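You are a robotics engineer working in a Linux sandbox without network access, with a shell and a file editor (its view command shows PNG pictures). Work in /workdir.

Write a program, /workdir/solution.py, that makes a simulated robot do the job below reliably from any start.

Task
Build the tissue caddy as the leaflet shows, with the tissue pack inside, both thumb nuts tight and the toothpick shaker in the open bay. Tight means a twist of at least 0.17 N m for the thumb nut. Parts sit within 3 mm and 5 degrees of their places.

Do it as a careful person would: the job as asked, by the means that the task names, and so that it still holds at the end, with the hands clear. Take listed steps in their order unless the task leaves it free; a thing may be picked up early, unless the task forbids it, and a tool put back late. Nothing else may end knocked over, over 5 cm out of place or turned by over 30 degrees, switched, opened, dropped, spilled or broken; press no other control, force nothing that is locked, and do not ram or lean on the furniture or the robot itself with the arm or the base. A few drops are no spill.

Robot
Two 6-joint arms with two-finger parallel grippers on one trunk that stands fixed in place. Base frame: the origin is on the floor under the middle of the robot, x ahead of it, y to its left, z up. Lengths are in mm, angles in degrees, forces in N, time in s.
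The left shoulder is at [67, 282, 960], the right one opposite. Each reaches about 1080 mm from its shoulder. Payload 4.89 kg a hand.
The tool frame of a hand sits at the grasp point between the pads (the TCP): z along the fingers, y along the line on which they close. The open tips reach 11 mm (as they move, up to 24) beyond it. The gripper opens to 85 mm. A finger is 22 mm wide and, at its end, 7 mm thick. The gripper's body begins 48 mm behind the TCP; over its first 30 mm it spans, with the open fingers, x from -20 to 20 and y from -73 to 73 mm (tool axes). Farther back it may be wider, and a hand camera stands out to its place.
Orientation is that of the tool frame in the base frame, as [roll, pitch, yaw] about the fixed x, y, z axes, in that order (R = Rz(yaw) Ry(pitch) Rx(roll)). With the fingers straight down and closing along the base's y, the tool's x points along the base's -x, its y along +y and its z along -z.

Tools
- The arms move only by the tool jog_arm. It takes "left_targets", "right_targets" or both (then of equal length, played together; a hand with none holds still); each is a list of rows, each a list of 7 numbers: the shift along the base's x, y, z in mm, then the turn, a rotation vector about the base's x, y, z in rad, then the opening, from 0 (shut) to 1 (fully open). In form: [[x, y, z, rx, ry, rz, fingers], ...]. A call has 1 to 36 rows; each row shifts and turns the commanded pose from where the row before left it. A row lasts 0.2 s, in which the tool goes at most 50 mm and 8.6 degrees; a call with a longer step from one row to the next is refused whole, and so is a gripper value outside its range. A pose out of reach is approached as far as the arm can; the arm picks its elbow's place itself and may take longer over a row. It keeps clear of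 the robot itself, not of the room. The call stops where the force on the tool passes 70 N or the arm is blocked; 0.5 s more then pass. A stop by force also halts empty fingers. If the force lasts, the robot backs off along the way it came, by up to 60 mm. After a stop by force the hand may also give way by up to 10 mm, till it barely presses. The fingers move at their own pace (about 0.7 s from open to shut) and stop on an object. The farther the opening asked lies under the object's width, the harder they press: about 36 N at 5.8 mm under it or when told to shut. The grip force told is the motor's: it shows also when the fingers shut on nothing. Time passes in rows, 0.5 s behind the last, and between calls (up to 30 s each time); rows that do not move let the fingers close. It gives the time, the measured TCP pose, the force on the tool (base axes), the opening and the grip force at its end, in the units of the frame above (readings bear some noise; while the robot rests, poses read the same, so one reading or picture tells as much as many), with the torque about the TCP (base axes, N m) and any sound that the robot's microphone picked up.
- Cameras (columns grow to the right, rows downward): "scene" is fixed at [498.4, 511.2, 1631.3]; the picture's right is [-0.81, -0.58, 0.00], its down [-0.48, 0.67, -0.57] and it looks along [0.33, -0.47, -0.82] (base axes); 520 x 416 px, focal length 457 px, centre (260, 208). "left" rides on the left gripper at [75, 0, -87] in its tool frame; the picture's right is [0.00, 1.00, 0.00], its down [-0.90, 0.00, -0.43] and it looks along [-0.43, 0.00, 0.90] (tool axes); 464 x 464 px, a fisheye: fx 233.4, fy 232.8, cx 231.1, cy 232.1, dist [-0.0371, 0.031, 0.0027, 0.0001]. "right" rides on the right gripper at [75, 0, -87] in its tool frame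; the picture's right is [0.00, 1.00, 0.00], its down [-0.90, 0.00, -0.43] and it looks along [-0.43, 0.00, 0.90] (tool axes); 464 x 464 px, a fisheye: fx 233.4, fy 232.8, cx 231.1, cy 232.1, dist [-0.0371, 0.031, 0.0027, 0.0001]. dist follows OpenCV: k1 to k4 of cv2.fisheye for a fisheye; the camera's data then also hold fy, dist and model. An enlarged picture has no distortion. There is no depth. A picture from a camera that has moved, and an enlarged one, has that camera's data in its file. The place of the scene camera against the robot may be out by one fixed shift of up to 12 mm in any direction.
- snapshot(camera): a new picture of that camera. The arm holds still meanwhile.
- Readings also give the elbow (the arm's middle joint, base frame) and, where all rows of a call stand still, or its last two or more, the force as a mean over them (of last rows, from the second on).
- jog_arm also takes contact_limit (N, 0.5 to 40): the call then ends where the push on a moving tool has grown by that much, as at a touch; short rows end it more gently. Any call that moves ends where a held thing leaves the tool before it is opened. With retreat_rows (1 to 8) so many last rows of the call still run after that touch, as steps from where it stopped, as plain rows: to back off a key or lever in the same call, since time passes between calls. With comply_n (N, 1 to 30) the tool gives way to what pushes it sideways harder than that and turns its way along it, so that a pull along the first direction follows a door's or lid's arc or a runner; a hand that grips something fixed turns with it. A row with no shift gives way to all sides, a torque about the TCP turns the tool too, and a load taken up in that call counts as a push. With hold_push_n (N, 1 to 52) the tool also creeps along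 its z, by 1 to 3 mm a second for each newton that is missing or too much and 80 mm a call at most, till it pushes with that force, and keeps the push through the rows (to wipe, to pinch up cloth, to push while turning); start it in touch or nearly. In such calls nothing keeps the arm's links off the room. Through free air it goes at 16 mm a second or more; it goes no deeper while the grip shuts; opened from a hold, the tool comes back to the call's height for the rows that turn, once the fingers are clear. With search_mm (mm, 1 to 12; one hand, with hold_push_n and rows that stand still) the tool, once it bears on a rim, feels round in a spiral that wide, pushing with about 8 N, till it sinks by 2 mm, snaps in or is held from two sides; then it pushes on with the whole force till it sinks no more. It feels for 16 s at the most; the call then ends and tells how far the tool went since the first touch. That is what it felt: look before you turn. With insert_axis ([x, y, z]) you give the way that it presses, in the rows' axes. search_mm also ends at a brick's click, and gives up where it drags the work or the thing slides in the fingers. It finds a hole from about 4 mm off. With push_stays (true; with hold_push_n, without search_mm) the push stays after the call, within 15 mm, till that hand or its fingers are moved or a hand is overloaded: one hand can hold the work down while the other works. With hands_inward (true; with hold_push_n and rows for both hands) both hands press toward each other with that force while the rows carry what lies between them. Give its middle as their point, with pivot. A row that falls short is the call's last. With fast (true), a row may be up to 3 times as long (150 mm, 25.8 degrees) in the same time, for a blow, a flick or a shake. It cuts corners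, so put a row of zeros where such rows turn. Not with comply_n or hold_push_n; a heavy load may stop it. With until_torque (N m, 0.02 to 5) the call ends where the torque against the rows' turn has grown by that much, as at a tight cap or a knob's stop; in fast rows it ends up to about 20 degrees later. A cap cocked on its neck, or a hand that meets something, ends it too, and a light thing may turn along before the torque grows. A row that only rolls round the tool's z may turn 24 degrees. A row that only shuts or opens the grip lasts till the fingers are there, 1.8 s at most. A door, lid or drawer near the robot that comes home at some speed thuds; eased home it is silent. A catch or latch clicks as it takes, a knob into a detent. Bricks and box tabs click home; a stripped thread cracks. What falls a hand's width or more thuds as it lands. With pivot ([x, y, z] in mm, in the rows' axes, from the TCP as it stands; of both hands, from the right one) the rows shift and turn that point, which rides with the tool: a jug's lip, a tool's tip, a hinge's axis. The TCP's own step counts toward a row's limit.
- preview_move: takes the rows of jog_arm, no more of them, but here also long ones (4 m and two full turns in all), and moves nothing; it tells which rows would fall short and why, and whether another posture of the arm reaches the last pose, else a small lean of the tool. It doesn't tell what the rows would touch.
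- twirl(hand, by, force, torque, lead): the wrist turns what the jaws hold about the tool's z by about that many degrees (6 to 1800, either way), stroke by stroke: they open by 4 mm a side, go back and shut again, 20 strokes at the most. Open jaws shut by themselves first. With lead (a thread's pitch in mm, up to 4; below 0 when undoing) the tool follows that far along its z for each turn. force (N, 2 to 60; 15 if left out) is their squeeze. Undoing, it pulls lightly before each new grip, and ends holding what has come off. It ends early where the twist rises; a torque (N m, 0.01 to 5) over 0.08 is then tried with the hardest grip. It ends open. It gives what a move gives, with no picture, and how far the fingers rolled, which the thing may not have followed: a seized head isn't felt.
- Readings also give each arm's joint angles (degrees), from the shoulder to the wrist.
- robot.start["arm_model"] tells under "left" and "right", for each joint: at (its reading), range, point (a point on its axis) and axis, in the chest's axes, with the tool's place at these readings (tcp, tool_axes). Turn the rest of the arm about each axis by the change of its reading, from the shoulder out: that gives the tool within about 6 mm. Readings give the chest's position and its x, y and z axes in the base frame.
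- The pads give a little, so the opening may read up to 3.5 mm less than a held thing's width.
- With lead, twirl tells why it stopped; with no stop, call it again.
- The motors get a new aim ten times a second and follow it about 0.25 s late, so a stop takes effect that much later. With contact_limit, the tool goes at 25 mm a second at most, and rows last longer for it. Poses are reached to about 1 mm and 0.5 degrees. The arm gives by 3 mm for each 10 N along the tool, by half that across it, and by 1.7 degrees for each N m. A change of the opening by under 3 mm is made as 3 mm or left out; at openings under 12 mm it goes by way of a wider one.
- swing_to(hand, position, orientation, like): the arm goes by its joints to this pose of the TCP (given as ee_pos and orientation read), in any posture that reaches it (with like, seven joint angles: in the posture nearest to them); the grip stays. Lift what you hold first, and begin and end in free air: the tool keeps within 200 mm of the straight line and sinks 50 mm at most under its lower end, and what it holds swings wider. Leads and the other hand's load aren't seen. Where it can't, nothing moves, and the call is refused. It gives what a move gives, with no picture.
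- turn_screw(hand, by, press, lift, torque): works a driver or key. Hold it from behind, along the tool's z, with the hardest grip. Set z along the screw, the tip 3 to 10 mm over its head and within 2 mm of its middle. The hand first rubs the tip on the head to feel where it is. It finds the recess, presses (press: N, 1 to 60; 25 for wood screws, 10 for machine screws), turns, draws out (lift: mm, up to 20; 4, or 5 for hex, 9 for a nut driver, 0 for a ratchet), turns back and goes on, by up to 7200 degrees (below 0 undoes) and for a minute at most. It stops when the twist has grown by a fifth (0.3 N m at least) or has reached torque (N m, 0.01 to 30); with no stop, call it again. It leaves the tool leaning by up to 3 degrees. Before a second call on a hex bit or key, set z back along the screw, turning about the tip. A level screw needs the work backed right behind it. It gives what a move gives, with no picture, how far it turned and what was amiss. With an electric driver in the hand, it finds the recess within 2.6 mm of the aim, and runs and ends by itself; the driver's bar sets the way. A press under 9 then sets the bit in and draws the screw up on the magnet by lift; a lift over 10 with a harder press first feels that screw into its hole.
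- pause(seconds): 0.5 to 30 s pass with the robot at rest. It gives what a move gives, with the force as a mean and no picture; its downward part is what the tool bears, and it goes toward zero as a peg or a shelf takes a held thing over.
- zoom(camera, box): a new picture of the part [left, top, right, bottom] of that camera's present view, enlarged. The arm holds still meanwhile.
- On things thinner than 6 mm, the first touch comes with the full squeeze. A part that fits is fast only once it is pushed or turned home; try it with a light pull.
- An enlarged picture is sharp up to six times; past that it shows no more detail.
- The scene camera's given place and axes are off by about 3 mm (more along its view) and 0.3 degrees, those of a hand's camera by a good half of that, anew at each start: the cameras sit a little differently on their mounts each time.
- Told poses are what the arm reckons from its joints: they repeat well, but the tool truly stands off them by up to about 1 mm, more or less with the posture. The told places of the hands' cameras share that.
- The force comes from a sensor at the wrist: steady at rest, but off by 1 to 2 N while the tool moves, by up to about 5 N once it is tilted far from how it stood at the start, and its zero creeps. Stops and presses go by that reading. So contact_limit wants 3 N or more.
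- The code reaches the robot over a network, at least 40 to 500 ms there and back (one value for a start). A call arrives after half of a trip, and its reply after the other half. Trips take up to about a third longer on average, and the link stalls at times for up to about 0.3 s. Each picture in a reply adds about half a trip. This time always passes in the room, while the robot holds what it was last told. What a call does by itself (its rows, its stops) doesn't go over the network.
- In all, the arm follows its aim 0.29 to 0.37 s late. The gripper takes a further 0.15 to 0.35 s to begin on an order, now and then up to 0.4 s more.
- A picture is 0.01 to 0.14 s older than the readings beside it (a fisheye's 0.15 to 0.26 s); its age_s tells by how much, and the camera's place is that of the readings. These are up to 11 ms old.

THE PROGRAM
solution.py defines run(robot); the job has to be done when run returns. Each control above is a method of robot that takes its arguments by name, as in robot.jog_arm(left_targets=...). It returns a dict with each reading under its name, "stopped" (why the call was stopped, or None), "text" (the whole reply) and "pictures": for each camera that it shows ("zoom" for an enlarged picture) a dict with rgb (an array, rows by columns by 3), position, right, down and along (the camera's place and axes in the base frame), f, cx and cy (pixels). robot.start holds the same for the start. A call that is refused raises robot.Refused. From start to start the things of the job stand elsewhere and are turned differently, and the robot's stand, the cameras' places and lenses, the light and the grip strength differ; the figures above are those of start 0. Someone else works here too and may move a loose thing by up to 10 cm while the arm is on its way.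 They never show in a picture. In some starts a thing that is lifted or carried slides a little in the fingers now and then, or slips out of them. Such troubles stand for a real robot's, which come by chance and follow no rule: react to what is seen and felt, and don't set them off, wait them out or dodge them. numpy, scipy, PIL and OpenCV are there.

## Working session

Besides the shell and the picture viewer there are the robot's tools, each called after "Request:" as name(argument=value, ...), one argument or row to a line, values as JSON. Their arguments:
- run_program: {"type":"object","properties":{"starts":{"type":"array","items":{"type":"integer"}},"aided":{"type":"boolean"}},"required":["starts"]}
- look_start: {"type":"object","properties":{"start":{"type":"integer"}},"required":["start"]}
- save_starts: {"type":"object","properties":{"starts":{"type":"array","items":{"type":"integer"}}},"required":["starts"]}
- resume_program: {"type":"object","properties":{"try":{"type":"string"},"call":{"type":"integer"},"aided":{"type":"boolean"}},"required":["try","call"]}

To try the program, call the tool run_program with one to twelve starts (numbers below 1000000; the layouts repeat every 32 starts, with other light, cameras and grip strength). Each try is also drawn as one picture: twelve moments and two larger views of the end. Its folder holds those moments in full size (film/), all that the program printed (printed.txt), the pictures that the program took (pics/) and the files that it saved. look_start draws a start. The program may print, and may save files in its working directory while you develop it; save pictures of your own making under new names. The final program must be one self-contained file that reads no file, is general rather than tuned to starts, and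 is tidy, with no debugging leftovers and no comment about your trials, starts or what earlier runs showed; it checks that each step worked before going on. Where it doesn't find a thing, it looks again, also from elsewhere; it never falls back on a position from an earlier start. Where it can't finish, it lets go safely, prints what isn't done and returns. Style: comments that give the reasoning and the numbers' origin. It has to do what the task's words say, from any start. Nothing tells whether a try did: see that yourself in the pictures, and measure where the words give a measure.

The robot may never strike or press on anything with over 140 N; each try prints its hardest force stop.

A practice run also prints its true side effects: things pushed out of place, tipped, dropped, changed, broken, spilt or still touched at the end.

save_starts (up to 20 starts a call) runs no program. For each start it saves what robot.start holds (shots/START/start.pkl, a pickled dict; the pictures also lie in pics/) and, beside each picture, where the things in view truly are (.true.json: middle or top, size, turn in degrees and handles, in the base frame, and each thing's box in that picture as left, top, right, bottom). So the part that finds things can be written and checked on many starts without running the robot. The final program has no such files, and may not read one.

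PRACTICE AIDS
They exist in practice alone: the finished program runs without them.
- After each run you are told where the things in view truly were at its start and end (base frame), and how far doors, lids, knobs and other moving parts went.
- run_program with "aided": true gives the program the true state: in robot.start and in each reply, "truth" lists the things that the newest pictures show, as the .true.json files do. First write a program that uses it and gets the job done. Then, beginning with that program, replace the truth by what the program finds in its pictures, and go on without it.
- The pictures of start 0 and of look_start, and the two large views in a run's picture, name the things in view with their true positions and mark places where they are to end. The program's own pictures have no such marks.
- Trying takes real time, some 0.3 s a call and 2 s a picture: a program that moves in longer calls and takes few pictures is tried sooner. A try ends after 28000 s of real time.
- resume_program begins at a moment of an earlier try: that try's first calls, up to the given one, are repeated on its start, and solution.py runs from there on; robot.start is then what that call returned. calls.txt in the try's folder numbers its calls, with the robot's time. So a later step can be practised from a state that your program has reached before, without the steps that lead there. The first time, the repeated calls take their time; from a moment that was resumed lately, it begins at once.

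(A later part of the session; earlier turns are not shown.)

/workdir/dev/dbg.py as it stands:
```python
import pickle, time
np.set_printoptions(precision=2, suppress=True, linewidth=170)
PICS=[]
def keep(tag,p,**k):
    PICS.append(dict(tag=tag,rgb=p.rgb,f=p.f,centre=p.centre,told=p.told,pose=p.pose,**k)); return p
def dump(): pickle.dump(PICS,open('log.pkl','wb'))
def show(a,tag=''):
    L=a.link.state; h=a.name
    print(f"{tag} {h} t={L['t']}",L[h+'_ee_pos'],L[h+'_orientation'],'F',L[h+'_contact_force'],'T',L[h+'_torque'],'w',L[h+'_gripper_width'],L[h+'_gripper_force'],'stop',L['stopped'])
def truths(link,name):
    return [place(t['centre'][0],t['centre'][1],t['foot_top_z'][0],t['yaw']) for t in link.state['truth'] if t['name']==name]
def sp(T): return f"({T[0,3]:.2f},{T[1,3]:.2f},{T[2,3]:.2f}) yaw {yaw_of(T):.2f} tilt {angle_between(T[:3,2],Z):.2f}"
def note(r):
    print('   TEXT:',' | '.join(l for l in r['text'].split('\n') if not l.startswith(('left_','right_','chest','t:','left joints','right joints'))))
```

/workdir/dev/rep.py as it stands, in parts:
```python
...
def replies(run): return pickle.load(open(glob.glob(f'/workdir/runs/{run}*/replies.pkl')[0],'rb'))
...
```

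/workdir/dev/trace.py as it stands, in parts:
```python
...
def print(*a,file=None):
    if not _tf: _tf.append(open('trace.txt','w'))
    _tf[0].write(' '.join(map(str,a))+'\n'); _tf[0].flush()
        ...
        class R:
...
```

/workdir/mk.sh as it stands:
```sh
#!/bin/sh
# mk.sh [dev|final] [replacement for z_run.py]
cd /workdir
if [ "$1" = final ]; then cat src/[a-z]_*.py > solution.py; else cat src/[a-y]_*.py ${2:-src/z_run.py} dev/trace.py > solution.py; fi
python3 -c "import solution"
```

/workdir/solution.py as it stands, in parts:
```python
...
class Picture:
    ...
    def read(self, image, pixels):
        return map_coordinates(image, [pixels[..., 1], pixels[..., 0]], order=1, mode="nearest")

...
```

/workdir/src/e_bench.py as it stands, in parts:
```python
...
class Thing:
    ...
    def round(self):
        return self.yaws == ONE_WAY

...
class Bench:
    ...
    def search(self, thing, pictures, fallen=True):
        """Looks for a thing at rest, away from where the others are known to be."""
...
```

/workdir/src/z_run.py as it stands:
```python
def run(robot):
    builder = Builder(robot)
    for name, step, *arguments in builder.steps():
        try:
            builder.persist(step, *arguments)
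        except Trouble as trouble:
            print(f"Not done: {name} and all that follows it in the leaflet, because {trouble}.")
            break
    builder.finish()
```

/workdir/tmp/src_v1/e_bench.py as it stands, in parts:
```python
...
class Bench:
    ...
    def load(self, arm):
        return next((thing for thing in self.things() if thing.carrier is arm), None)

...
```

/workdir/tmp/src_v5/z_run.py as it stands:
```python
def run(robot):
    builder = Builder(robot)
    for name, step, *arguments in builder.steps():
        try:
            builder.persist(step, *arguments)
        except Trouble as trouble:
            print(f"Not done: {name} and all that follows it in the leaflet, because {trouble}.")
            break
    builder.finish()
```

```bash
cd /workdir; cat > dev/packstat.py <<'E'
import pickle,sys,glob,numpy as np,math
for b in sys.argv[1:]:
  for d in sorted(glob.glob(f'/workdir/runs/{b}_start*')):
    try: R=pickle.load(open(d+'/replies.pkl','rb'))
    except Exception as e: print(d,e); continue
    seq=[]
    for i,(n,r) in enumerate(R):
        T=r.get('truth') or []
        f=[t for t in T if t['name']=='caddy frame']; p=[t for t in T if t['name']=='tissue pack']
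        if f and p:
            f,p=f[0],p[0]; a=math.radians(f['yaw']); dd=np.array(p['centre'])-f['centre']
            u=dd[0]*math.cos(a)+dd[1]*math.sin(a); v=-dd[0]*math.sin(a)+dd[1]*math.cos(a)
            if abs(abs(u)-30)<10 and abs(v)<10 and abs(p['centre'][2]-781)<3:
                s=(round(u,1),round(v,1),round((p['yaw']-f['yaw']+90)%180-90,1))
                if not seq or max(abs(np.subtract(s,seq[-1][1])))>0.4: seq.append((i,s))
    print(d[-14:],seq)
E
python3 dev/packstat.py 031 029
```

```text
s/031_start128 [(171, (np.float64(-31.4), np.float64(0.8), -1.0)), (173, (np.float64(-30.5), np.float64(0.4), -1.0)), (228, (np.float64(-30.8), np.float64(-2.7), 0.0)), (336, (np.float64(-30.4), np.float64(-1.8), 0.0)), (343, (np.float64(-30.8), np.float64(-2.7), -1.0)), (346, (np.float64(-30.7), np.float64(-3.3), 0.0)), (452, (np.float64(-30.8), np.float64(-2.7), 0.0)), (454, (np.float64(-30.4), np.float64(-1.8), 0.0)), (460, (np.float64(-30.8), np.float64(-2.7), 0.0)), (463, (np.float64(-30.4), np.float64(-1.8), 0.0))]
s/031_start129 [(170, (np.float64(-30.3), np.float64(-1.5), 0.0)), (193, (np.float64(-30.1), np.float64(0.8), 0.0)), (309, (np.float64(-30.4), np.float64(1.7), 0.0)), (310, (np.float64(-30.1), np.float64(0.8), 0.0)), (317, (np.float64(-30.4), np.float64(1.7), 0.0)), (320, (np.float64(-31.0), np.float64(0.4), 0.0)), (378, (np.float64(-30.1), np.float64(1.3), 0.0)), (379, (np.float64(-29.7), np.float64(0.3), 0.0)), (380, (np.float64(-31.0), np.float64(1.0), 0.0)), (387, (np.float64(-29.7), np.float64(0.9), 0.0)), (390, (np.float64(-30.0), np.float64(1.8), 0.0)), (393, (np.float64(-30.1), np.float64(1.3), 0.0))]
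s/031_start130 [(165, (np.float64(-29.9), np.float64(2.0), 0.0)), (236, (np.float64(-30.1), np.float64(-2.0), 0.0)), (327, (np.float64(-30.1), np.float64(-3.0), 0.0)), (339, (np.float64(-29.1), np.float64(-3.0), 0.0)), (342, (np.float64(-30.1), np.float64(-2.0), 0.0)), (447, (np.float64(-30.1), np.float64(-3.0), 0.0)), (454, (np.float64(-31.2), np.float64(-2.4), -1.0)), (457, (np.float64(-30.2), np.float64(-2.4), -1.0)), (460, (np.float64(-31.2), np.float64(-2.4), 0.0))]
s/031_start131 [(170, (np.float64(-31.1), np.float64(1.6), -1.0)), (172, (np.float64(-31.8), np.float64(1.0), -1.0)), (222, (np.float64(-31.2), np.float64(-1.2), -1.0)), (310, (np.float64(-32.0), np.float64(-1.9), -1.0)), (312, (np.float64(-31.3), np.float64(-2.6), -1.0)), (313, (np.float64(-31.9), np.float64(-2.4), 0.0)), (314, (np.float64(-31.2), np.float64(-1.2), -1.0)), (320, (np.float64(-31.2), np.float64(-1.7), 0.0)), (337, (np.float64(-30.5), np.float64(-2.5), 0.0)), (338, (np.float64(-31.2), np.float64(-1.2), 0.0)), (349, (np.float64(-31.2), np.float64(-1.7), 0.0))]
s/031_start132 [(172, (np.float64(-29.2), np.float64(0.0), 0.0)), (174, (np.float64(-29.3), np.float64(-0.9), 0.0)), (200, (np.float64(-28.9), np.float64(2.0), 0.0)), (229, (np.float64(-29.4), np.float64(-1.9), 0.0)), (310, (np.float64(-29.3), np.float64(-0.9), 0.0)), (311, (np.float64(-29.4), np.float64(-1.9), 0.0)), (319, (np.float64(-29.3), np.float64(-0.9), 0.0)), (322, (np.float64(-28.4), np.float64(-2.0), 0.0)), (377, (np.float64(-28.3), np.float64(-1.1), 0.0)), (378, (np.float64(-29.4), np.float64(-1.9), 0.0)), (379, (np.float64(-29.3), np.float64(-0.9), 0.0)), (380, (np.float64(-29.4), np.float64(-1.4), -1.0))]
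s/031_start133 [(150, (np.float64(-29.5), np.float64(0.0), 0.0)), (176, (np.float64(-29.6), np.float64(2.3), 0.0)), (292, (np.float64(-29.1), np.float64(0.9), 0.0)), (293, (np.float64(-28.7), np.float64(1.8), 0.0)), (295, (np.float64(-30.1), np.float64(1.3), 0.0)), (302, (np.float64(-29.1), np.float64(0.9), 0.0)), (305, (np.float64(-28.7), np.float64(1.8), 0.0)), (320, (np.float64(-29.1), np.float64(0.9), 1.0)), (321, (np.float64(-30.0), np.float64(1.9), 0.0)), (322, (np.float64(-28.7), np.float64(2.3), 0.0)), (323, (np.float64(-30.0), np.float64(1.9), 0.0)), (335, (np.float64(-30.1), np.float64(1.3), 1.0))]
s/031_start134 [(172, (np.float64(-28.2), np.float64(-0.5), 0.0)), (174, (np.float64(-27.8), np.float64(-1.4), 0.0)), (198, (np.float64(-27.6), np.float64(3.0), 0.0)), (382, (np.float64(-28.1), np.float64(1.7), 0.0)), (383, (np.float64(-27.2), np.float64(2.1), 0.0)), (390, (np.float64(-27.6), np.float64(3.0), 0.0)), (407, (np.float64(-28.5), np.float64(2.6), 1.0)), (408, (np.float64(-28.5), np.float64(2.6), 0.0)), (409, (np.float64(-28.5), np.float64(3.1), 0.0)), (410, (np.float64(-27.6), np.float64(3.5), 0.0)), (411, (np.float64(-28.1), np.float64(2.2), 0.0)), (420, (np.float64(-27.2), np.float64(2.6), 0.0))]
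s/031_start135 [(185, (np.float64(-31.1), np.float64(0.4), 0.0)), (349, (np.float64(-30.1), np.float64(0.4), 0.0)), (356, (np.float64(-31.1), np.float64(0.4), 0.0)), (377, (np.float64(-30.1), np.float64(0.4), 1.0)), (385, (np.float64(-30.1), np.float64(1.0), 0.0)), (388, (np.float64(-30.0), np.float64(-0.6), 1.0))]
s/031_start136 [(175, (np.float64(-29.0), np.float64(0.5), 0.0)), (352, (np.float64(-30.0), np.float64(1.0), 0.0)), (353, (np.float64(-29.0), np.float64(2.0), 0.0)), (355, (np.float64(-30.0), np.float64(2.0), 0.0)), (367, (np.float64(-29.0), np.float64(1.0), 0.0)), (388, (np.float64(-30.0), np.float64(1.5), 0.0)), (389, (np.float64(-30.0), np.float64(2.5), 0.0)), (390, (np.float64(-30.0), np.float64(1.5), 0.0)), (396, (np.float64(-29.0), np.float64(2.5), 0.0)), (402, (np.float64(-30.0), np.float64(1.5), 0.0))]
s/031_start137 []
s/031_start138 [(165, (np.float64(-30.7), np.float64(-0.0), 0.0)), (190, (np.float64(-30.4), np.float64(0.9), 0.0)), (310, (np.float64(-31.0), np.float64(2.2), 0.0)), (311, (np.float64(-30.4), np.float64(0.9), 0.0)), (317, (np.float64(-30.4), np.float64(0.4), 0.0)), (320, (np.float64(-30.4), np.float64(0.4), 1.0)), (336, (np.float64(-31.3), np.float64(0.7), 1.0)), (337, (np.float64(-31.0), np.float64(1.7), 1.0)), (338, (np.float64(-30.0), np.float64(1.9), 0.0)), (339, (np.float64(-31.3), np.float64(1.3), 0.0)), (349, (np.float64(-30.4), np.float64(0.9), 1.0))]
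s/031_start141 [(174, (np.float64(-29.1), np.float64(-2.0), 1.0)), (317, (np.float64(-29.5), np.float64(-0.7), 1.0)), (320, (np.float64(-28.6), np.float64(-1.1), 0.0)), (321, (np.float64(-28.6), np.float64(-1.1), 1.0)), (327, (np.float64(-29.5), np.float64(-0.7), 0.0)), (330, (np.float64(-29.5), np.float64(-1.2), 0.0)), (348, (np.float64(-28.2), np.float64(-0.7), 1.0)), (350, (np.float64(-28.6), np.float64(-1.6), 1.0)), (351, (np.float64(-28.2), np.float64(-0.7), 0.0)), (361, (np.float64(-29.1), np.float64(-0.3), 0.0))]
s/029_start104 [(164, (np.float64(-30.0), np.float64(0.0), -2.0)), (200, (np.float64(-30.0), np.float64(2.0), -1.0)), (328, (np.float64(-30.0), np.float64(1.5), 0.0)), (329, (np.float64(-30.0), np.float64(2.5), 0.0)), (330, (np.float64(-30.0), np.float64(2.5), -1.0)), (341, (np.float64(-31.0), np.float64(1.5), 0.0)), (357, (np.float64(-30.0), np.float64(1.5), -1.0)), (359, (np.float64(-30.0), np.float64(1.5), 0.0)), (360, (np.float64(-30.0), np.float64(2.0), -1.0)), (370, (np.float64(-30.0), np.float64(1.5), 0.0))]
s/029_start105 [(145, (np.float64(-30.1), np.float64(-0.3), 1.0)), (290, (np.float64(-31.3), np.float64(0.4), 1.0)), (292, (np.float64(-30.1), np.float64(-0.3), 1.0)), (293, (np.float64(-31.3), np.float64(0.4), 1.0)), (300, (np.float64(-30.4), np.float64(0.7), 1.0)), (303, (np.float64(-31.3), np.float64(-0.2), 1.0)), (321, (np.float64(-30.4), np.float64(0.1), 1.0)), (322, (np.float64(-31.3), np.float64(0.4), 0.0)), (323, (np.float64(-31.3), np.float64(-0.2), 1.0)), (329, (np.float64(-30.4), np.float64(0.1), 1.0))]
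s/029_start106 [(153, (np.float64(-29.5), np.float64(-0.7), 1.0)), (297, (np.float64(-29.1), np.float64(0.2), 1.0)), (298, (np.float64(-29.5), np.float64(-0.7), 1.0)), (299, (np.float64(-29.1), np.float64(0.2), 1.0)), (306, (np.float64(-30.4), np.float64(-0.2), 1.0)), (309, (np.float64(-30.4), np.float64(-0.7), 2.0)), (324, (np.float64(-30.4), np.float64(-0.7), 1.0)), (325, (np.float64(-29.5), np.float64(-0.7), 1.0)), (327, (np.float64(-30.4), np.float64(-0.2), 1.0)), (333, (np.float64(-29.5), np.float64(-0.7), 1.0)), (336, (np.float64(-30.4), np.float64(-0.2), 1.0))]
s/029_start107 [(150, (np.float64(-29.2), np.float64(-0.4), 1.0)), (173, (np.float64(-29.0), np.float64(1.8), 1.0)), (260, (np.float64(-29.0), np.float64(2.3), 0.0)), (307, (np.float64(-29.9), np.float64(1.4), 1.0)), (308, (np.float64(-29.9), np.float64(1.9), 0.0)), (309, (np.float64(-29.9), np.float64(1.4), 1.0)), (310, (np.float64(-28.6), np.float64(0.9), 1.0)), (311, (np.float64(-29.0), np.float64(1.8), 1.0)), (317, (np.float64(-29.9), np.float64(1.9), 0.0)), (320, (np.float64(-29.0), np.float64(2.3), 0.0))]
s/029_start108 [(176, (np.float64(-29.1), np.float64(0.6), 0.0)), (284, (np.float64(-29.5), np.float64(1.5), 0.0)), (318, (np.float64(-29.2), np.float64(0.1), 1.0)), (319, (np.float64(-30.1), np.float64(-0.3), 1.0)), (320, (np.float64(-29.2), np.float64(0.1), 1.0)), (330, (np.float64(-29.2), np.float64(0.1), 0.0)), (333, (np.float64(-30.5), np.float64(0.6), 0.0)), (376, (np.float64(-29.5), np.float64(1.0), 1.0)), (377, (np.float64(-29.1), np.float64(0.6), 0.0)), (378, (np.float64(-29.5), np.float64(1.5), 0.0))]
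s/029_start109 [(148, (np.float64(-29.5), np.float64(-0.2), -1.0))]
s/029_start110 [(170, (np.float64(-30.4), np.float64(0.1), 1.0)), (172, (np.float64(-29.4), np.float64(0.4), 1.0)), (195, (np.float64(-30.0), np.float64(2.3), 0.0)), (219, (np.float64(-29.4), np.float64(0.4), 0.0)), (243, (np.float64(-29.1), np.float64(-0.5), 0.0)), (507, (np.float64(-30.1), np.float64(-0.8), 0.0)), (535, (np.float64(-29.4), np.float64(0.4), 0.0)), (536, (np.float64(-30.1), np.float64(-0.8), 0.0)), (545, (np.float64(-30.4), np.float64(0.1), 0.0)), (548, (np.float64(-30.1), np.float64(-0.8), 0.0)), (565, (np.float64(-30.1), np.float64(-0.8), 1.0)), (567, (np.float64(-31.0), np.float64(-1.1), 1.0))]
s/029_start111 [(243, (np.float64(-30.4), np.float64(0.7), 1.0)), (268, (np.float64(-30.9), np.float64(2.6), 1.0)), (296, (np.float64(-31.0), np.float64(-0.6), 1.0)), (388, (np.float64(-30.8), np.float64(-1.5), 1.0)), (389, (np.float64(-30.1), np.float64(-0.3), 1.0)), (390, (np.float64(-31.0), np.float64(-0.6), 1.0)), (397, (np.float64(-30.8), np.float64(-1.5), 1.0)), (400, (np.float64(-29.8), np.float64(-1.3), 1.0)), (403, (np.float64(-30.1), np.float64(-0.8), 1.0)), (420, (np.float64(-31.0), np.float64(-1.1), 1.0)), (421, (np.float64(-30.1), np.float64(-0.3), 1.0)), (422, (np.float64(-31.0), np.float64(-0.6), 1.0)), (423, (np.float64(-30.1), np.float64(-0.3), 1.0)), (432, (np.float64(-29.8), np.float64(-1.3), 1.0))]
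ns/029_start76 [(193, (np.float64(-30.1), np.float64(0.2), 0.0)), (354, (np.float64(-29.1), np.float64(0.6), 0.0)), (355, (np.float64(-30.1), np.float64(0.2), 0.0)), (362, (np.float64(-29.1), np.float64(0.6), 0.0)), (392, (np.float64(-30.1), np.float64(0.2), 0.0)), (393, (np.float64(-29.5), np.float64(1.5), 0.0)), (394, (np.float64(-30.1), np.float64(0.2), 0.0)), (401, (np.float64(-29.1), np.float64(1.1), -1.0)), (404, (np.float64(-29.5), np.float64(1.5), 0.0))]
ns/029_start77 [(173, (np.float64(-30.0), np.float64(-1.6), 0.0)), (201, (np.float64(-30.2), np.float64(1.4), 0.0)), (350, (np.float64(-30.1), np.float64(-0.1), 1.0)), (351, (np.float64(-30.1), np.float64(0.9), 1.0)), (353, (np.float64(-30.1), np.float64(0.9), 0.0)), (359, (np.float64(-30.1), np.float64(0.9), 1.0)), (377, (np.float64(-30.1), np.float64(0.4), 1.0)), (379, (np.float64(-30.1), np.float64(-0.1), 0.0)), (380, (np.float64(-30.1), np.float64(0.9), 0.0)), (386, (np.float64(-30.1), np.float64(0.4), 1.0))]
ns/029_start78 [(183, (np.float64(-30.1), np.float64(-0.8), 1.0)), (184, (np.float64(-29.1), np.float64(-0.5), 1.0)), (185, (np.float64(-30.1), np.float64(-0.8), 1.0)), (240, (np.float64(-29.1), np.float64(-0.5), 1.0)), (300, (np.float64(-30.1), np.float64(-0.8), 1.0)), (386, (np.float64(-29.4), np.float64(0.4), 1.0)), (387, (np.float64(-29.1), np.float64(-1.0), 2.0)), (388, (np.float64(-30.1), np.float64(-1.4), 2.0)), (395, (np.float64(-29.1), np.float64(-1.0), 2.0)), (398, (np.float64(-30.1), np.float64(-0.8), 1.0)), (411, (np.float64(-30.4), np.float64(0.1), 1.0)), (413, (np.float64(-29.1), np.float64(-0.5), 1.0)), (414, (np.float64(-30.1), np.float64(-0.8), 1.0)), (421, (np.float64(-29.4), np.float64(0.4), 1.0)), (424, (np.float64(-30.4), np.float64(0.1), 1.0))]
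ns/029_start79 [(221, (np.float64(-31.0), np.float64(0.6), 0.0)), (247, (np.float64(-31.5), np.float64(2.8), 0.0)), (352, (np.float64(-30.5), np.float64(2.5), 0.0)), (355, (np.float64(-30.8), np.float64(1.5), 0.0)), (381, (np.float64(-30.8), np.float64(1.5), 1.0)), (383, (np.float64(-30.7), np.float64(2.1), 0.0)), (385, (np.float64(-32.0), np.float64(1.4), 0.0)), (391, (np.float64(-30.7), np.float64(2.1), 0.0)), (394, (np.float64(-30.7), np.float64(2.1), 1.0))]
```

```bash
cd /workdir; grep -n "" runs/031_start134/trace.txt | awk '/fit tissue pack/,/fit short/' | cut -c1-210 | head -70
```

```text
99:[157 308s] fit tissue pack 
100:[157 308s] stand_up tissue pack
101:   grasp tissue pack   66.0   left [717.06 259.47 781.07] (58.16190467148682, array([-0., -0.,  0.])) goal (785.94,11.81,756.00) yaw 65.99 tilt 0.00
102:      best blue131 p[48] 0.79 n79 d [ 0.23  0.58 -2.08  0.01 -0.01 -0.12]
103:  [162 318s] opening 49.0 left [718.0, 259.9, 781.6] [-179.8, 0.1, -122.2] F [0.6, 0.5, 0.9] T [-0.05, 0.11, 0.03] w 56.0 24.8
104:      best blue131 p[49] 0.51 n36 d [ 1.   -1.64 -0.01 -0.    0.    0.88]
105:      best blue131 p[51, 50] 0.76 n113 d [-0.23  0.    0.99 -0.   -0.5   0.  ]
106:      fit walnut273 p[51, 50] 0.95 n248 d [-0.82 -0.11 -0.82  0.02  0.03  0.22] [-0.16 -0.93  0.86 -0.12  0.02 -0.1 ]
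107:      fit blue131 p[51, 50] 0.70 n108 d [-0.26  0.02  1.1  -0.   -0.59  0.  ] 
108:   in hand [ 0.66 -0.89 41.9   0.04 -0.48  0.  ] frame (772.95,-15.73,740.00) yaw -113.78 tilt 0.00
109:   [170 332s] settled [-0.44  0.28 -0.3   0.04 -0.18 -0.18]
110:  [171 338s] lower left 32.0 -> 32.5 left [785.2, 13.2, 852.7] [-180.0, -0.3, -113.6] F [0.5, -0.2, -0.6] T [0.0, 0.06, 0.02] w 56.0 24.7
111:    [172 343s] jog_arm >> stopped in row 21 (left hand): TOUCH
112:  [172 343s] lower left 61.5 -> 54.8 left [785.3, 13.4, 797.9] [-180.0, -0.2, -113.6] F [-0.4, -0.1, 1.4] T [0.0, -0.07, 0.02] w 56.0 24.4
113:      best walnut273 p[52] 0.96 n112 d [ 0.4   0.25 -0.01  0.    0.   -0.18]
114:  [174 345s] opening 66.0 left [784.5, 13.0, 798.0] [-180.0, -0.2, -113.6] F [0.2, 0.0, 0.3] T [-0.03, 0.05, 0.01] w 66.0 0.0
115:      best blue131 p[53] 0.60 n60 d [ 0.48  1.89 -0.01  0.   -0.    0.25]
116:   MISFIT tissue pack [1.92 0.32 0.25]
117:[177 347s] fit long panel 
118:[177 347s] stand_up long panel
119:   grasp long panel   14.0   left [912.67 334.11 813.7 ] (-1.9419185948578777, array([-0.,  0.,  0.])) goal (748.44,27.85,766.00) yaw 66.22 tilt 0.00
120:      best pine152 p[54] 0.95 n155 d [ 2.64  0.64  0.23 -0.03 -0.01  0.  ]
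121:  [182 356s] opening -2.0 left [915.5, 335.4, 814.3] [-179.8, -0.3, 178.1] F [0.5, 0.6, -0.1] T [-0.12, 0.07, 0.02] w 4.8 29.4
122:      best pine152 p[55] 0.93 n104 d [-0.14  0.52  0.   -0.    0.    0.18]
123:      best pine152 p[57, 56] 1.00 n243 d [-0.3  -0.37  1.14 -0.    0.1  -0.25]
124:      fit walnut273 p[57, 56] 0.89 n280 d [ 0.47  0.28 -0.2  -0.02 -0.03 -0.18] [-0.36  2.15  0.6  -0.07  0.01  0.04]
125:      fit pine152 p[57, 56] 0.99 n246 d [-0.33 -0.6  -1.58  0.    0.14 -0.06] 
126:   in hand [-0.22 -0.7  64.27 -0.03 -0.18 -0.06] frame (773.40,-15.43,740.00) yaw -113.97 tilt 0.00
127:   [194 377s] settled [ 0.06 -0.14  0.07 -0.03  0.02 -0.02]
128:  [195 383s] lower left 32.0 -> 32.4 left [748.9, 28.1, 874.8] [179.9, -0.2, -114.0] F [0.5, 0.3, 0.0] T [-0.05, 0.06, 0.02] w 4.8 29.2
129:  [196 386s] lower left 44.6 -> 44.9 left [748.8, 28.1, 829.9] [-180.0, -0.2, -114.0] F [0.2, 0.4, -0.2] T [-0.07, 0.05, 0.0] w 4.8 29.8
130:      best walnut273 p[58] 0.97 n115 d [ 0.42 -0.11 -0.01  0.    0.   -0.03]
131:  [198 388s] opening 14.0 left [748.8, 28.1, 829.9] [-180.0, -0.2, -114.0] F [0.2, 0.5, 0.2] T [-0.08, 0.03, 0.01] w 14.0 0.1
132:[199 389s] press_home left long panel
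133:  [200 391s] opening 0.0 left [748.8, 28.2, 859.8] [-180.0, -0.2, -114.0] F [1.2, -0.3, -0.5] T [0.02, 0.17, 0.0] w 0.0 25.3
134:    [201 393s] jog_arm >> stopped in row 9 (left hand): TOUCH
135:  [201 393s] lower left 25.1 -> 18.5 left [748.5, 28.1, 841.3] [-180.0, -0.1, -114.0] F [0.6, 0.0, 1.0] T [0.0, 0.09, 0.02] w 0.0 22.1
136:  [203 396s] opening 19.0 left [748.6, 28.1, 861.0] [-180.0, -0.2, -114.0] F [0.2, 0.3, 0.0] T [-0.05, 0.03, 0.01] w 18.8 0.0
137:      best pine152 p[59] 0.95 n98 d [ 0.19 -0.08  0.   -0.    0.   -0.01]
138:   MISFIT long panel [-0.   -0.2  -0.01]
139:[205 397s] fit long panel 
140:[205 397s] stand_up long panel
141:   grasp long panel   14.0   left [908.33 206.18 813.7 ] (-1.9419185948578777, array([-0.,  0.,  0.])) goal (822.14,-4.27,766.00) yaw 66.03 tilt 0.00
142:      best pine152 p[60] 0.84 n138 d [ 2.79  0.92  0.03 -0.08  0.01  0.11]
143:  [210 406s] opening -2.0 left [911.0, 207.6, 813.8] [-179.6, -0.2, 177.9] F [0.5, 0.4, -0.4] T [-0.08, 0.07, 0.01] w 4.8 29.3
144:      best pine152 p[61] 0.87 n96 d [-0.39  0.11  0.   -0.    0.    0.01]
145:      best pine152 p[63, 62] 0.98 n236 d [ 0.11 -0.37  1.02 -0.   -0.02 -0.24]
146:      fit walnut273 p[63, 62] 0.95 n283 d [-0.07 -0.24  0.12  0.03  0.01 -0.  ] [-0.33  0.73  0.93 -0.03 -0.04  0.03]
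147:      fit pine152 p[63, 62] 0.99 n239 d [ 0.24 -0.51 -0.06  0.   -0.01 -0.12] 
148:   in hand [ 0.24 -0.71 65.83  0.02 -0.17 -0.12] frame (773.33,-15.70,740.00) yaw -113.97 tilt 0.00
149:   [227 434s] settled [-0.2  -0.17  0.03 -0.18  0.13 -0.09]
150:  [228 440s] lower left 32.0 -> 32.8 left [822.2, -4.0, 876.0] [179.8, -0.3, -114.0] F [0.4, 0.1, -0.2] T [-0.04, 0.09, 0.0] w 4.8 28.9
151:  [229 444s] lower left 44.2 -> 43.3 left [822.2, -4.1, 832.7] [179.8, -0.3, -114.0] F [0.8, 0.3, 0.0] T [-0.05, 0.14, 0.0] w 4.8 29.1
152:      best walnut273 p[64] 0.98 n113 d [-0.27  0.23  0.01 -0.    0.    0.11]
153:  [231 446s] opening 14.0 left [822.2, -4.1, 832.9] [179.8, -0.3, -114.0] F [0.9, 0.1, 0.3] T [-0.03, 0.13, 0.02] w 14.0 0.0
154:[232 447s] press_home left long panel
155:  [233 448s] opening 0.0 left [821.7, -3.5, 862.8] [179.9, -0.3, -114.0] F [0.4, 0.7, -0.4] T [-0.1, 0.05, -0.01] w 0.0 25.6
156:    [234 451s] jog_arm >> stopped in row 10 (left hand): TOUCH
157:  [234 451s] lower left 28.0 -> 21.2 left [822.2, -4.4, 841.6] [179.9, -0.3, -114.0] F [0.4, 0.1, 1.1] T [0.0, 0.05, 0.01] w 0.0 21.9
158:  [236 453s] opening 19.0 left [822.1, -4.2, 861.5] [-180.0, -0.3, -114.0] F [0.4, 0.3, -0.7] T [-0.06, 0.08, -0.02] w 18.8 0.0
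159:      best pine152 p[65] 0.94 n101 d [ 0.07 -0.03  0.    0.   -0.    0.02]
160:   MISFIT long panel [ 0.   -0.08  0.02]
161:[238 455s] fit short panel 
```

```bash
cd /workdir; cp -r src tmp/src_v6; cat dev/ed.py; ./mk.sh final; awk 'length>118{print FILENAME":"FNR": "length}' src/*.py; cat > dev/lint.py <<'E'
import ast,collections,sys
src=open('/workdir/solution.py').read(); T=ast.parse(src)
used=collections.Counter()
for n in ast.walk(T):
    if isinstance(n,ast.Name) and isinstance(n.ctx,ast.Load): used[n.id]+=1
    if isinstance(n,ast.Attribute) and isinstance(n.ctx,ast.Load): used[n.attr]+=1
for n in ast.walk(T):
    names=[]
    if isinstance(n,(ast.FunctionDef,ast.ClassDef)): names=[n.name]
    elif isinstance(n,ast.Name) and isinstance(n.ctx,ast.Store): names=[n.id]
    elif isinstance(n,ast.Attribute) and isinstance(n.ctx,ast.Store): names=[n.attr]
    elif isinstance(n,(ast.Import,ast.ImportFrom)): names=[(a.asname or a.name) for a in n.names]
    for x in names:
        if not used[x] and not x.startswith('_'): print('unused',x,n.lineno)
for f in ast.walk(T):
    if isinstance(f,ast.FunctionDef):
        loads={n.id for n in ast.walk(f) if isinstance(n,ast.Name) and isinstance(n.ctx,ast.Load)}
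        st={n.id for n in ast.walk(f) if isinstance(n,ast.Name) and isinstance(n.ctx,ast.Store)}|{a.arg for a in f.args.args}
        for x in st-loads-{'_','self'}: print('unused local',f.name,x)
        import builtins
        for x in st&set(dir(builtins)): print('shadows',f.name,x)
        if not ast.get_docstring(f) and f.end_lineno-f.lineno>7: print('no doc',f.name,f.end_lineno-f.lineno)
E
python3 dev/lint.py
```

```text
def sub(f,a,b,n=1):
    f=f if '/' in f else __import__('glob').glob(f'/workdir/src/{f}_*.py')[0]
    s=open(f).read(); assert s.count(a)>=1,(f,a); open(f,'w').write(s.replace(a,b) if n==0 else s.replace(a,b,n))
def between(f,a,b,new):
    f=f if '/' in f else __import__('glob').glob(f'/workdir/src/{f}_*.py')[0]
    s=open(f).read(); i=s.index(a); j=s.index(b,i+1) if b else len(s); open(f,'w').write(s[:i]+new+s[j:])
src/b_parts.py:41: 120
src/c_vision.py:294: 141
src/e_bench.py:272: 135
src/e_bench.py:340: 120
src/f_handling.py:55: 119
src/f_handling.py:73: 124
src/f_handling.py:82: 123
src/f_handling.py:211: 122
src/g_build.py:49: 119
src/g_build.py:85: 120
unused tilt_of 87
unused run 1901
unused torque 660
no doc gripper_shape 8
no doc new_panel 8
no doc run 8
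no doc __init__ 12
no doc __init__ 11
no doc __init__ 13
no doc __init__ 21
shadows overview round
shadows survey round
shadows find_again round
no doc misses 8
no doc choose 8
```

```bash
cd /workdir; cat > dev/endstat.py <<'E'
import pickle,sys,glob,numpy as np,math
# last true place of each part in the frame's axes
for b in sys.argv[1:]:
  for d in sorted(glob.glob(f'/workdir/runs/{b}_start*')):
    try: R=pickle.load(open(d+'/replies.pkl','rb'))
    except Exception as e: print(d,e); continue
    last={}
    for i,(n,r) in enumerate(R):
        T=r.get('truth') or []
        f=[t for t in T if t['name']=='caddy frame']
        if not f: continue
        f=f[0]; a=math.radians(f['yaw'])
        for p in T:
            if p['name'] in('tissue pack','toothpick shaker'):
                dd=np.array(p['centre'])-f['centre']
                u=dd[0]*math.cos(a)+dd[1]*math.sin(a); v=-dd[0]*math.sin(a)+dd[1]*math.cos(a)
                last.setdefault(p['name'],[]).append((u-(-30 if 'pack' in p['name'] else 75),v,p['centre'][2]))
    print(d[-12:],*[f"{k[-6:]} {np.mean(v[-(12 if 'pack' in k else 3):],0).round(1)}" for k,v in sorted(last.items())])
E
python3 dev/endstat.py 031 029
```

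```text
031_start128 e pack [-4.00e-01 -1.80e+00  7.81e+02] shaker [-7.00e-01 -3.00e-01  7.99e+02]
031_start129 e pack [-1.00e-01  1.30e+00  7.81e+02] shaker [-4.00e-01  1.40e+00  7.99e+02]
031_start130 e pack [ -1.2  -2.4 781. ] shaker [2.00e-01 1.10e+00 7.99e+02]
031_start131 e pack [ -1.2  -1.7 781. ] shaker [7.00e-01 9.00e-01 7.99e+02]
031_start132 e pack [ 6.00e-01 -1.40e+00  7.81e+02] shaker [ 5.00e-01 -2.00e-01  7.99e+02]
031_start133 e pack [-1.00e-01  1.30e+00  7.81e+02] shaker [-1.60e+00  2.00e-01  7.99e+02]
031_start134 e pack [  2.8   2.6 781. ] shaker [-2.00e-01  3.00e-01  7.99e+02]
031_start135 e pack [-0.00e+00 -6.00e-01  7.81e+02] shaker [  1.1  -0.  799. ]
031_start136 e pack [  0.    1.5 781. ] shaker [0.00e+00 7.00e-01 7.99e+02]
031_start137 e pack [-176.6 -126.2  765. ] shaker [-24.1 173.8 783. ]
031_start138 e pack [-4.00e-01  9.00e-01  7.81e+02] shaker [3.00e-01 5.00e-01 7.99e+02]
031_start141 e pack [ 9.00e-01 -3.00e-01  7.81e+02] shaker [-8.00e-01 -6.00e-01  7.99e+02]
029_start104 e pack [ -0.    1.5 781. ] shaker [ -0.    1.3 799. ]
029_start105 e pack [-4.00e-01  1.00e-01  7.81e+02] shaker [-7.00e-01 -3.00e-01  7.99e+02]
029_start106 e pack [-4.00e-01 -2.00e-01  7.81e+02] shaker [-3.00e-01  1.20e+00  7.99e+02]
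029_start107 e pack [  1.    2.3 781. ] shaker [ -0.9   0.8 799. ]
029_start108 e pack [5.00e-01 1.50e+00 7.81e+02] shaker [6.00e-01 1.20e+00 7.99e+02]
029_start109 e pack [ 5.00e-01 -2.00e-01  7.81e+02] shaker [-319.5   42.8  783. ]
029_start110 e pack [ -1.   -1.1 781. ] shaker [-7.00e-01 -3.00e-01  7.99e+02]
029_start111 e pack [ 2.00e-01 -1.30e+00  7.81e+02] shaker [ 1.00e+00 -1.00e-01  7.99e+02]
/029_start76 e pack [5.00e-01 1.50e+00 7.81e+02] shaker [  1.5   1.5 799. ]
/029_start77 e pack [-1.00e-01  4.00e-01  7.81e+02] shaker [-7.00e-01 -5.00e-01  7.99e+02]
/029_start78 e pack [-4.00e-01  1.00e-01  7.81e+02] shaker [ -0.   1. 799.]
/029_start79 e pack [-7.00e-01  2.10e+00  7.81e+02] shaker [ 1.20e+00 -3.00e-01  7.99e+02]
```

```bash
cd /workdir; cat > tmp/p2.py <<'E'
import pickle,sys,glob,numpy as np,math,re
np.set_printoptions(suppress=True,precision=1)
for b in sys.argv[1:]:
  for d in sorted(glob.glob(f'/workdir/runs/{b}_start*')):
    try: R=pickle.load(open(d+'/replies.pkl','rb'))
    except Exception as e: continue
    tr=open(d+'/trace.txt').read()
    m=re.search(r'MISFIT tissue pack (\[.*?\])\n\[(\d+)',tr)
    if not m: continue
    n=int(m[2]); vals=[]
    for i in range(n-1,n+18):
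        T=R[i][1].get('truth') or []
        f=[t for t in T if t['name']=='caddy frame']; p=[t for t in T if t['name']=='tissue pack']
        if f and p:
            f,p=f[0],p[0]; a=math.radians(f['yaw']); dd=np.array(p['centre'])-f['centre']
            vals.append((dd[0]*math.cos(a)+dd[1]*math.sin(a)+30,-dd[0]*math.sin(a)+dd[1]*math.cos(a),(p['yaw']-f['yaw']+90)%180-90))
    ih=re.findall(r'in hand (\[.*?\])',tr[:m.start()])[-1]
    print(d[-12:],m[1],np.mean(vals,0),ih,p.get('size'))
E
python3 tmp/p2.py 031 029 025
```

```text
031_start128 [ 0.1  -0.23 -0.13] [-0.5  0.4 -1. ] [ 0.2  -0.96 40.25  0.01 -0.51 -0.  ] [122.0, 56.0, 50.0]
031_start129 [-0.79  0.61  0.45] [-0.3 -1.5  0. ] [-0.36 -1.19 41.21  0.02 -0.03 -0.  ] [122.0, 56.0, 50.0]
031_start131 [-0.25 -0.26 -0.39] [-1.8  1.  -1. ] [ 0.52 -0.25 41.35  0.08  1.33  0.  ] [122.0, 56.0, 50.0]
031_start132 [ 1.9  -0.67  0.3 ] [ 0.7 -0.9  0. ] [-0.95  0.3  41.2   0.09  0.01 -0.  ] [122.0, 56.0, 50.0]
031_start133 [-1.41 -0.89  0.28] [0.5 0.  0. ] [-0.12 -0.09 40.74 -0.1   0.2  -0.  ] [122.0, 56.0, 50.0]
031_start134 [1.92 0.32 0.25] [ 2.2 -1.4  0. ] [ 0.66 -0.89 41.9   0.04 -0.48  0.  ] [122.0, 56.0, 50.0]
031_start135 [ 1.78 -0.65  0.04] [-1.1  0.4  0. ] [-0.    0.4  41.78  0.09  0.05  0.  ] [122.0, 56.0, 50.0]
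031_start136 [-1.79  1.31  0.2 ] [1.  0.5 0. ] [ 0.07  0.32 39.13  0.07 -0.16  0.  ] [122.0, 56.0, 50.0]
031_start138 [-1.75 -0.04  0.48] [-0.7 -0.   0. ] [ 0.94 -0.34 41.05  0.1  -0.17 -0.  ] [122.0, 56.0, 50.0]
031_start141 [-2.67  0.52  0.22] [ 0.9 -2.   1. ] [-0.03 -0.52 41.15  0.04  0.8   0.  ] [122.0, 56.0, 50.0]
029_start104 [ 2.09  0.21 -1.38] [ 0.  0. -2.] [-2.24  0.21 40.67  0.07 -1.04 -1.25] [122.0, 56.0, 50.0]
029_start105 [1.46 0.2  0.73] [-0.1 -0.3  1. ] [-0.08  0.43 41.47  0.11  0.61  0.8 ] [122.0, 56.0, 50.0]
029_start106 [-0.95 -0.53  1.17] [ 0.5 -0.7  1. ] [-0.43 -1.41 40.76 -0.08 -0.21  1.02] [122.0, 56.0, 50.0]
029_start107 [-1.45  0.39  0.16] [ 0.8 -0.4  1. ] [-1.1   0.16 41.17  0.02  0.02 -0.13] [122.0, 56.0, 50.0]
029_start108 [ 1.46 -0.78  0.2 ] [0.9 0.6 0. ] [-0.47 -0.36 46.8   0.08 -1.81  0.02] [122.0, 56.0, 50.0]
029_start109 [-0.59  0.11 -0.69] [ 0.5 -0.2 -1. ] [-0.85  0.7  40.22  0.04 -0.22 -0.82] [122.0, 56.0, 50.0]
029_start110 [ 0.92 -0.66  0.9 ] [0.6 0.4 1. ] [-1.44  0.11 44.36  0.11  0.43  0.89] [122.0, 56.0, 50.0]
029_start111 [1.76 0.15 0.87] [-0.4  0.7  1. ] [-0.35 -1.1  40.9   0.09  0.38  0.75] [122.0, 56.0, 50.0]
/029_start76 [-1.26 -0.7  -0.01] [-0.1  0.2  0. ] [-0.02 -0.58 41.11  0.04 -0.53 -0.2 ] [122.0, 56.0, 50.0]
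/029_start77 [ 0.88  0.86 -0.17] [ 0.  -1.6  0. ] [ 1.69  0.   41.02  0.08  1.    0.23] [122.0, 56.0, 50.0]
/029_start78 [ 1.41 -0.82  1.3 ] [-0.1 -0.8  1. ] [-1.27 -0.78 41.15  0.08  0.81  1.13] [122.0, 56.0, 50.0]
/029_start79 [ 1.12  0.17 -0.03] [-1.   0.6  0. ] [ 0.81 -1.11 41.66  0.03  0.67 -0.27] [122.0, 56.0, 50.0]
/025_start64 [0.58 0.63 0.38] [ 1.3 -1.7  0. ] [-0.57 -0.95 38.88  0.04 -0.23  0.01] [122.0, 56.0, 50.0]
/025_start66 [-1.53  0.21 -0.58] [-0.1 -0.2  0. ] [ 0.03  0.71 38.94  0.06 -0.32 -0.89] [122.0, 56.0, 50.0]
/025_start67 [-1.54 -0.82 -0.18] [-1.3  0.4  0. ] [ 0.7  -0.69 37.81  0.04 -0.27 -0.04] [122.0, 56.0, 50.0]
/025_start68 [-0.85 -0.51  0.28] [ 1.7 -1.1  0. ] [-1.3  -0.15 38.35  0.1   0.19  0.02] [122.0, 56.0, 50.0]
/025_start69 [-1.65 -0.38 -0.53] [ 0.8  0.4 -1. ] [-0.81 -1.05 38.62 -0.08  0.42 -0.55] [122.0, 56.0, 50.0]
/025_start70 [ 0.97  0.39 -0.09] [ 0.9 -1.4  1. ] [-0.45 -0.3  39.13  0.05 -0.81  0.1 ] [122.0, 56.0, 50.0]
/025_start71 [ 1.52 -0.31  0.16] [-0.6  0.2  0. ] [-0.33  0.37 38.64  0.06 -0.24  0.18] [122.0, 56.0, 50.0]
/025_start73 [ 1.22 -0.02 -0.62] [-0.5  0.9  0. ] [ 0.86 -0.67 39.02  0.11  0.12 -0.61] [122.0, 56.0, 50.0]
/025_start74 [1.52 1.3  0.4 ] [-1.  -2.1  1. ] [ 0.02  0.59 36.11  0.04  0.66 -0.03] [122.0, 56.0, 50.0]
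/025_start75 [-1.71  0.13 -0.04] [ 0.3 -1.2  0. ] [-0.58 -0.55 39.74  0.06 -0.44  0.12] [122.0, 56.0, 50.0]
```

```bash
cd /workdir; cat dev/v.py; cat dev/off.py; python3 dev/v.py 031_start134:49,50,51,53
```

```text
exec(open('/workdir/dev/off.py').read())
ims=[]
for a in sys.argv[1:]:
    r,ks=a.split(':'); L=logs(r)
    for k in ks.split(','): ims.append(viewfit(L[int(k)]))
print([i.shape for i in ims])
save(ims,cols=2 if len(ims)<=4 else 3)
import glob,pickle,time,sys
for f in sorted(glob.glob('/workdir/src/[a-y]_*.py')): exec(compile(open(f).read(),f,'exec'))
exec(open('/workdir/dev/dbg.py').read())
from PIL import Image
def mkpic(d,white=None,blockers=None):
    T=d['told']
    if white is None: white=d.get('white')
    p=Picture(dict(rgb=d['rgb'],f=d['f'],cx=d['centre'][0]+.5,cy=d['centre'][1]+.5,position=T[:3,3],right=T[:3,0],down=T[:3,1],along=T[:3,2]),white,inv(T)@d['pose'],[(gripper(d['w'],False),d['hand'])] if blockers is None else blockers)
    return p
def draw(p,items,scale=2,gam=.7):
    im=cv2.resize((255*(p.rgb/255.)**gam).astype(np.uint8),None,fx=scale,fy=scale,interpolation=cv2.INTER_CUBIC)
    def pt(q,c): cv2.circle(im,tuple(int(round(v*8)) for v in (q+.5)*scale-.5),8,c,-1,cv2.LINE_AA,3)
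    for it in items:
        shape,pose=it[:2]; others=it[2] if len(it)>2 else ()
        for q in p.outline(shape,pose,others,3)[1]: pt(q,(255,0,0))
        for q in p.match_edges(shape,pose,others,2)[1]: pt(q,(0,255,0))
    return im
def wire(p,im,shape,pose,scale=2,c=(255,255,0)):
    for pc in shape.pieces:
        W=carry(pose,pc.edge_samples(3)[:,0]); W=W[(W-p.eye)@p.pose[:3,2]>10]
        for q in p.pixels(W):
            if abs(q).max()<3000: cv2.circle(im,tuple(int(v) for v in (q+.5)*scale),1,c,-1)
def save(ims,cols=2,name='/workdir/tmp/a.png'):
    h=max(i.shape[0] for i in ims); w=max(i.shape[1] for i in ims); rows=(len(ims)+cols-1)//cols
    M=np.zeros((h*rows,w*cols,3),np.uint8)
    for k,i in enumerate(ims): M[k//cols*h:k//cols*h+i.shape[0],k%cols*w:k%cols*w+i.shape[1]]=i if i.ndim==3 else i[...,None]
    Image.fromarray(M).save(name)

def logs(run): return pickle.load(open(glob.glob(f'/workdir/runs/{run}*/log.pkl')[0],'rb'))
SHAPES={'frame':FRAME,'rack':RACK,'lid':LID,'tissue pack':PACK,'shaker':SHAKER,'thumb nut':NUT,'leaflet':LEAFLET,"lid's stand":LID_STAND,**{k+' panel':v for k,v in PANELS.items()}}
def view(d,scale=1,skip=()):
    p=mkpic(d); th=[(SHAPES[n],T) for n,T in d['things'] if n not in skip]
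    return draw(p,[(s,T,[o for o in th if o[1] is not T]) for s,T in th if hasattr(s,'edges')],scale)

BYKEY={s.colour.replace(' ','')+f'{s.size:.0f}'+'c'*(len(s.pieces)>10):s for s in [*SHAPES.values(),STUD,FULL_RACK,NUT_FACE,NUT_BODY,SHAKER_CAP,CLOSED_FRAME] if hasattr(s,'edges')}
BYKEY['walnut274']=FRAME
def viewfit(d,scale=1):
    p=mkpic(d); p.pose=d.get('pose2',p.pose); F=[(BYKEY[k],T) for k,T in d.get('fits',[])]
    th=[(SHAPES[n],T) for n,T in d['things'] if not any(SHAPES[n] is s and distance(T,U)<25 for s,U in F)]
    return draw(p,[(s,T,th+[o for o in F if o[1] is not T]) for s,T in F],scale)
[(464, 464, 3), (464, 464, 3), (464, 464, 3), (464, 464, 3)]
```

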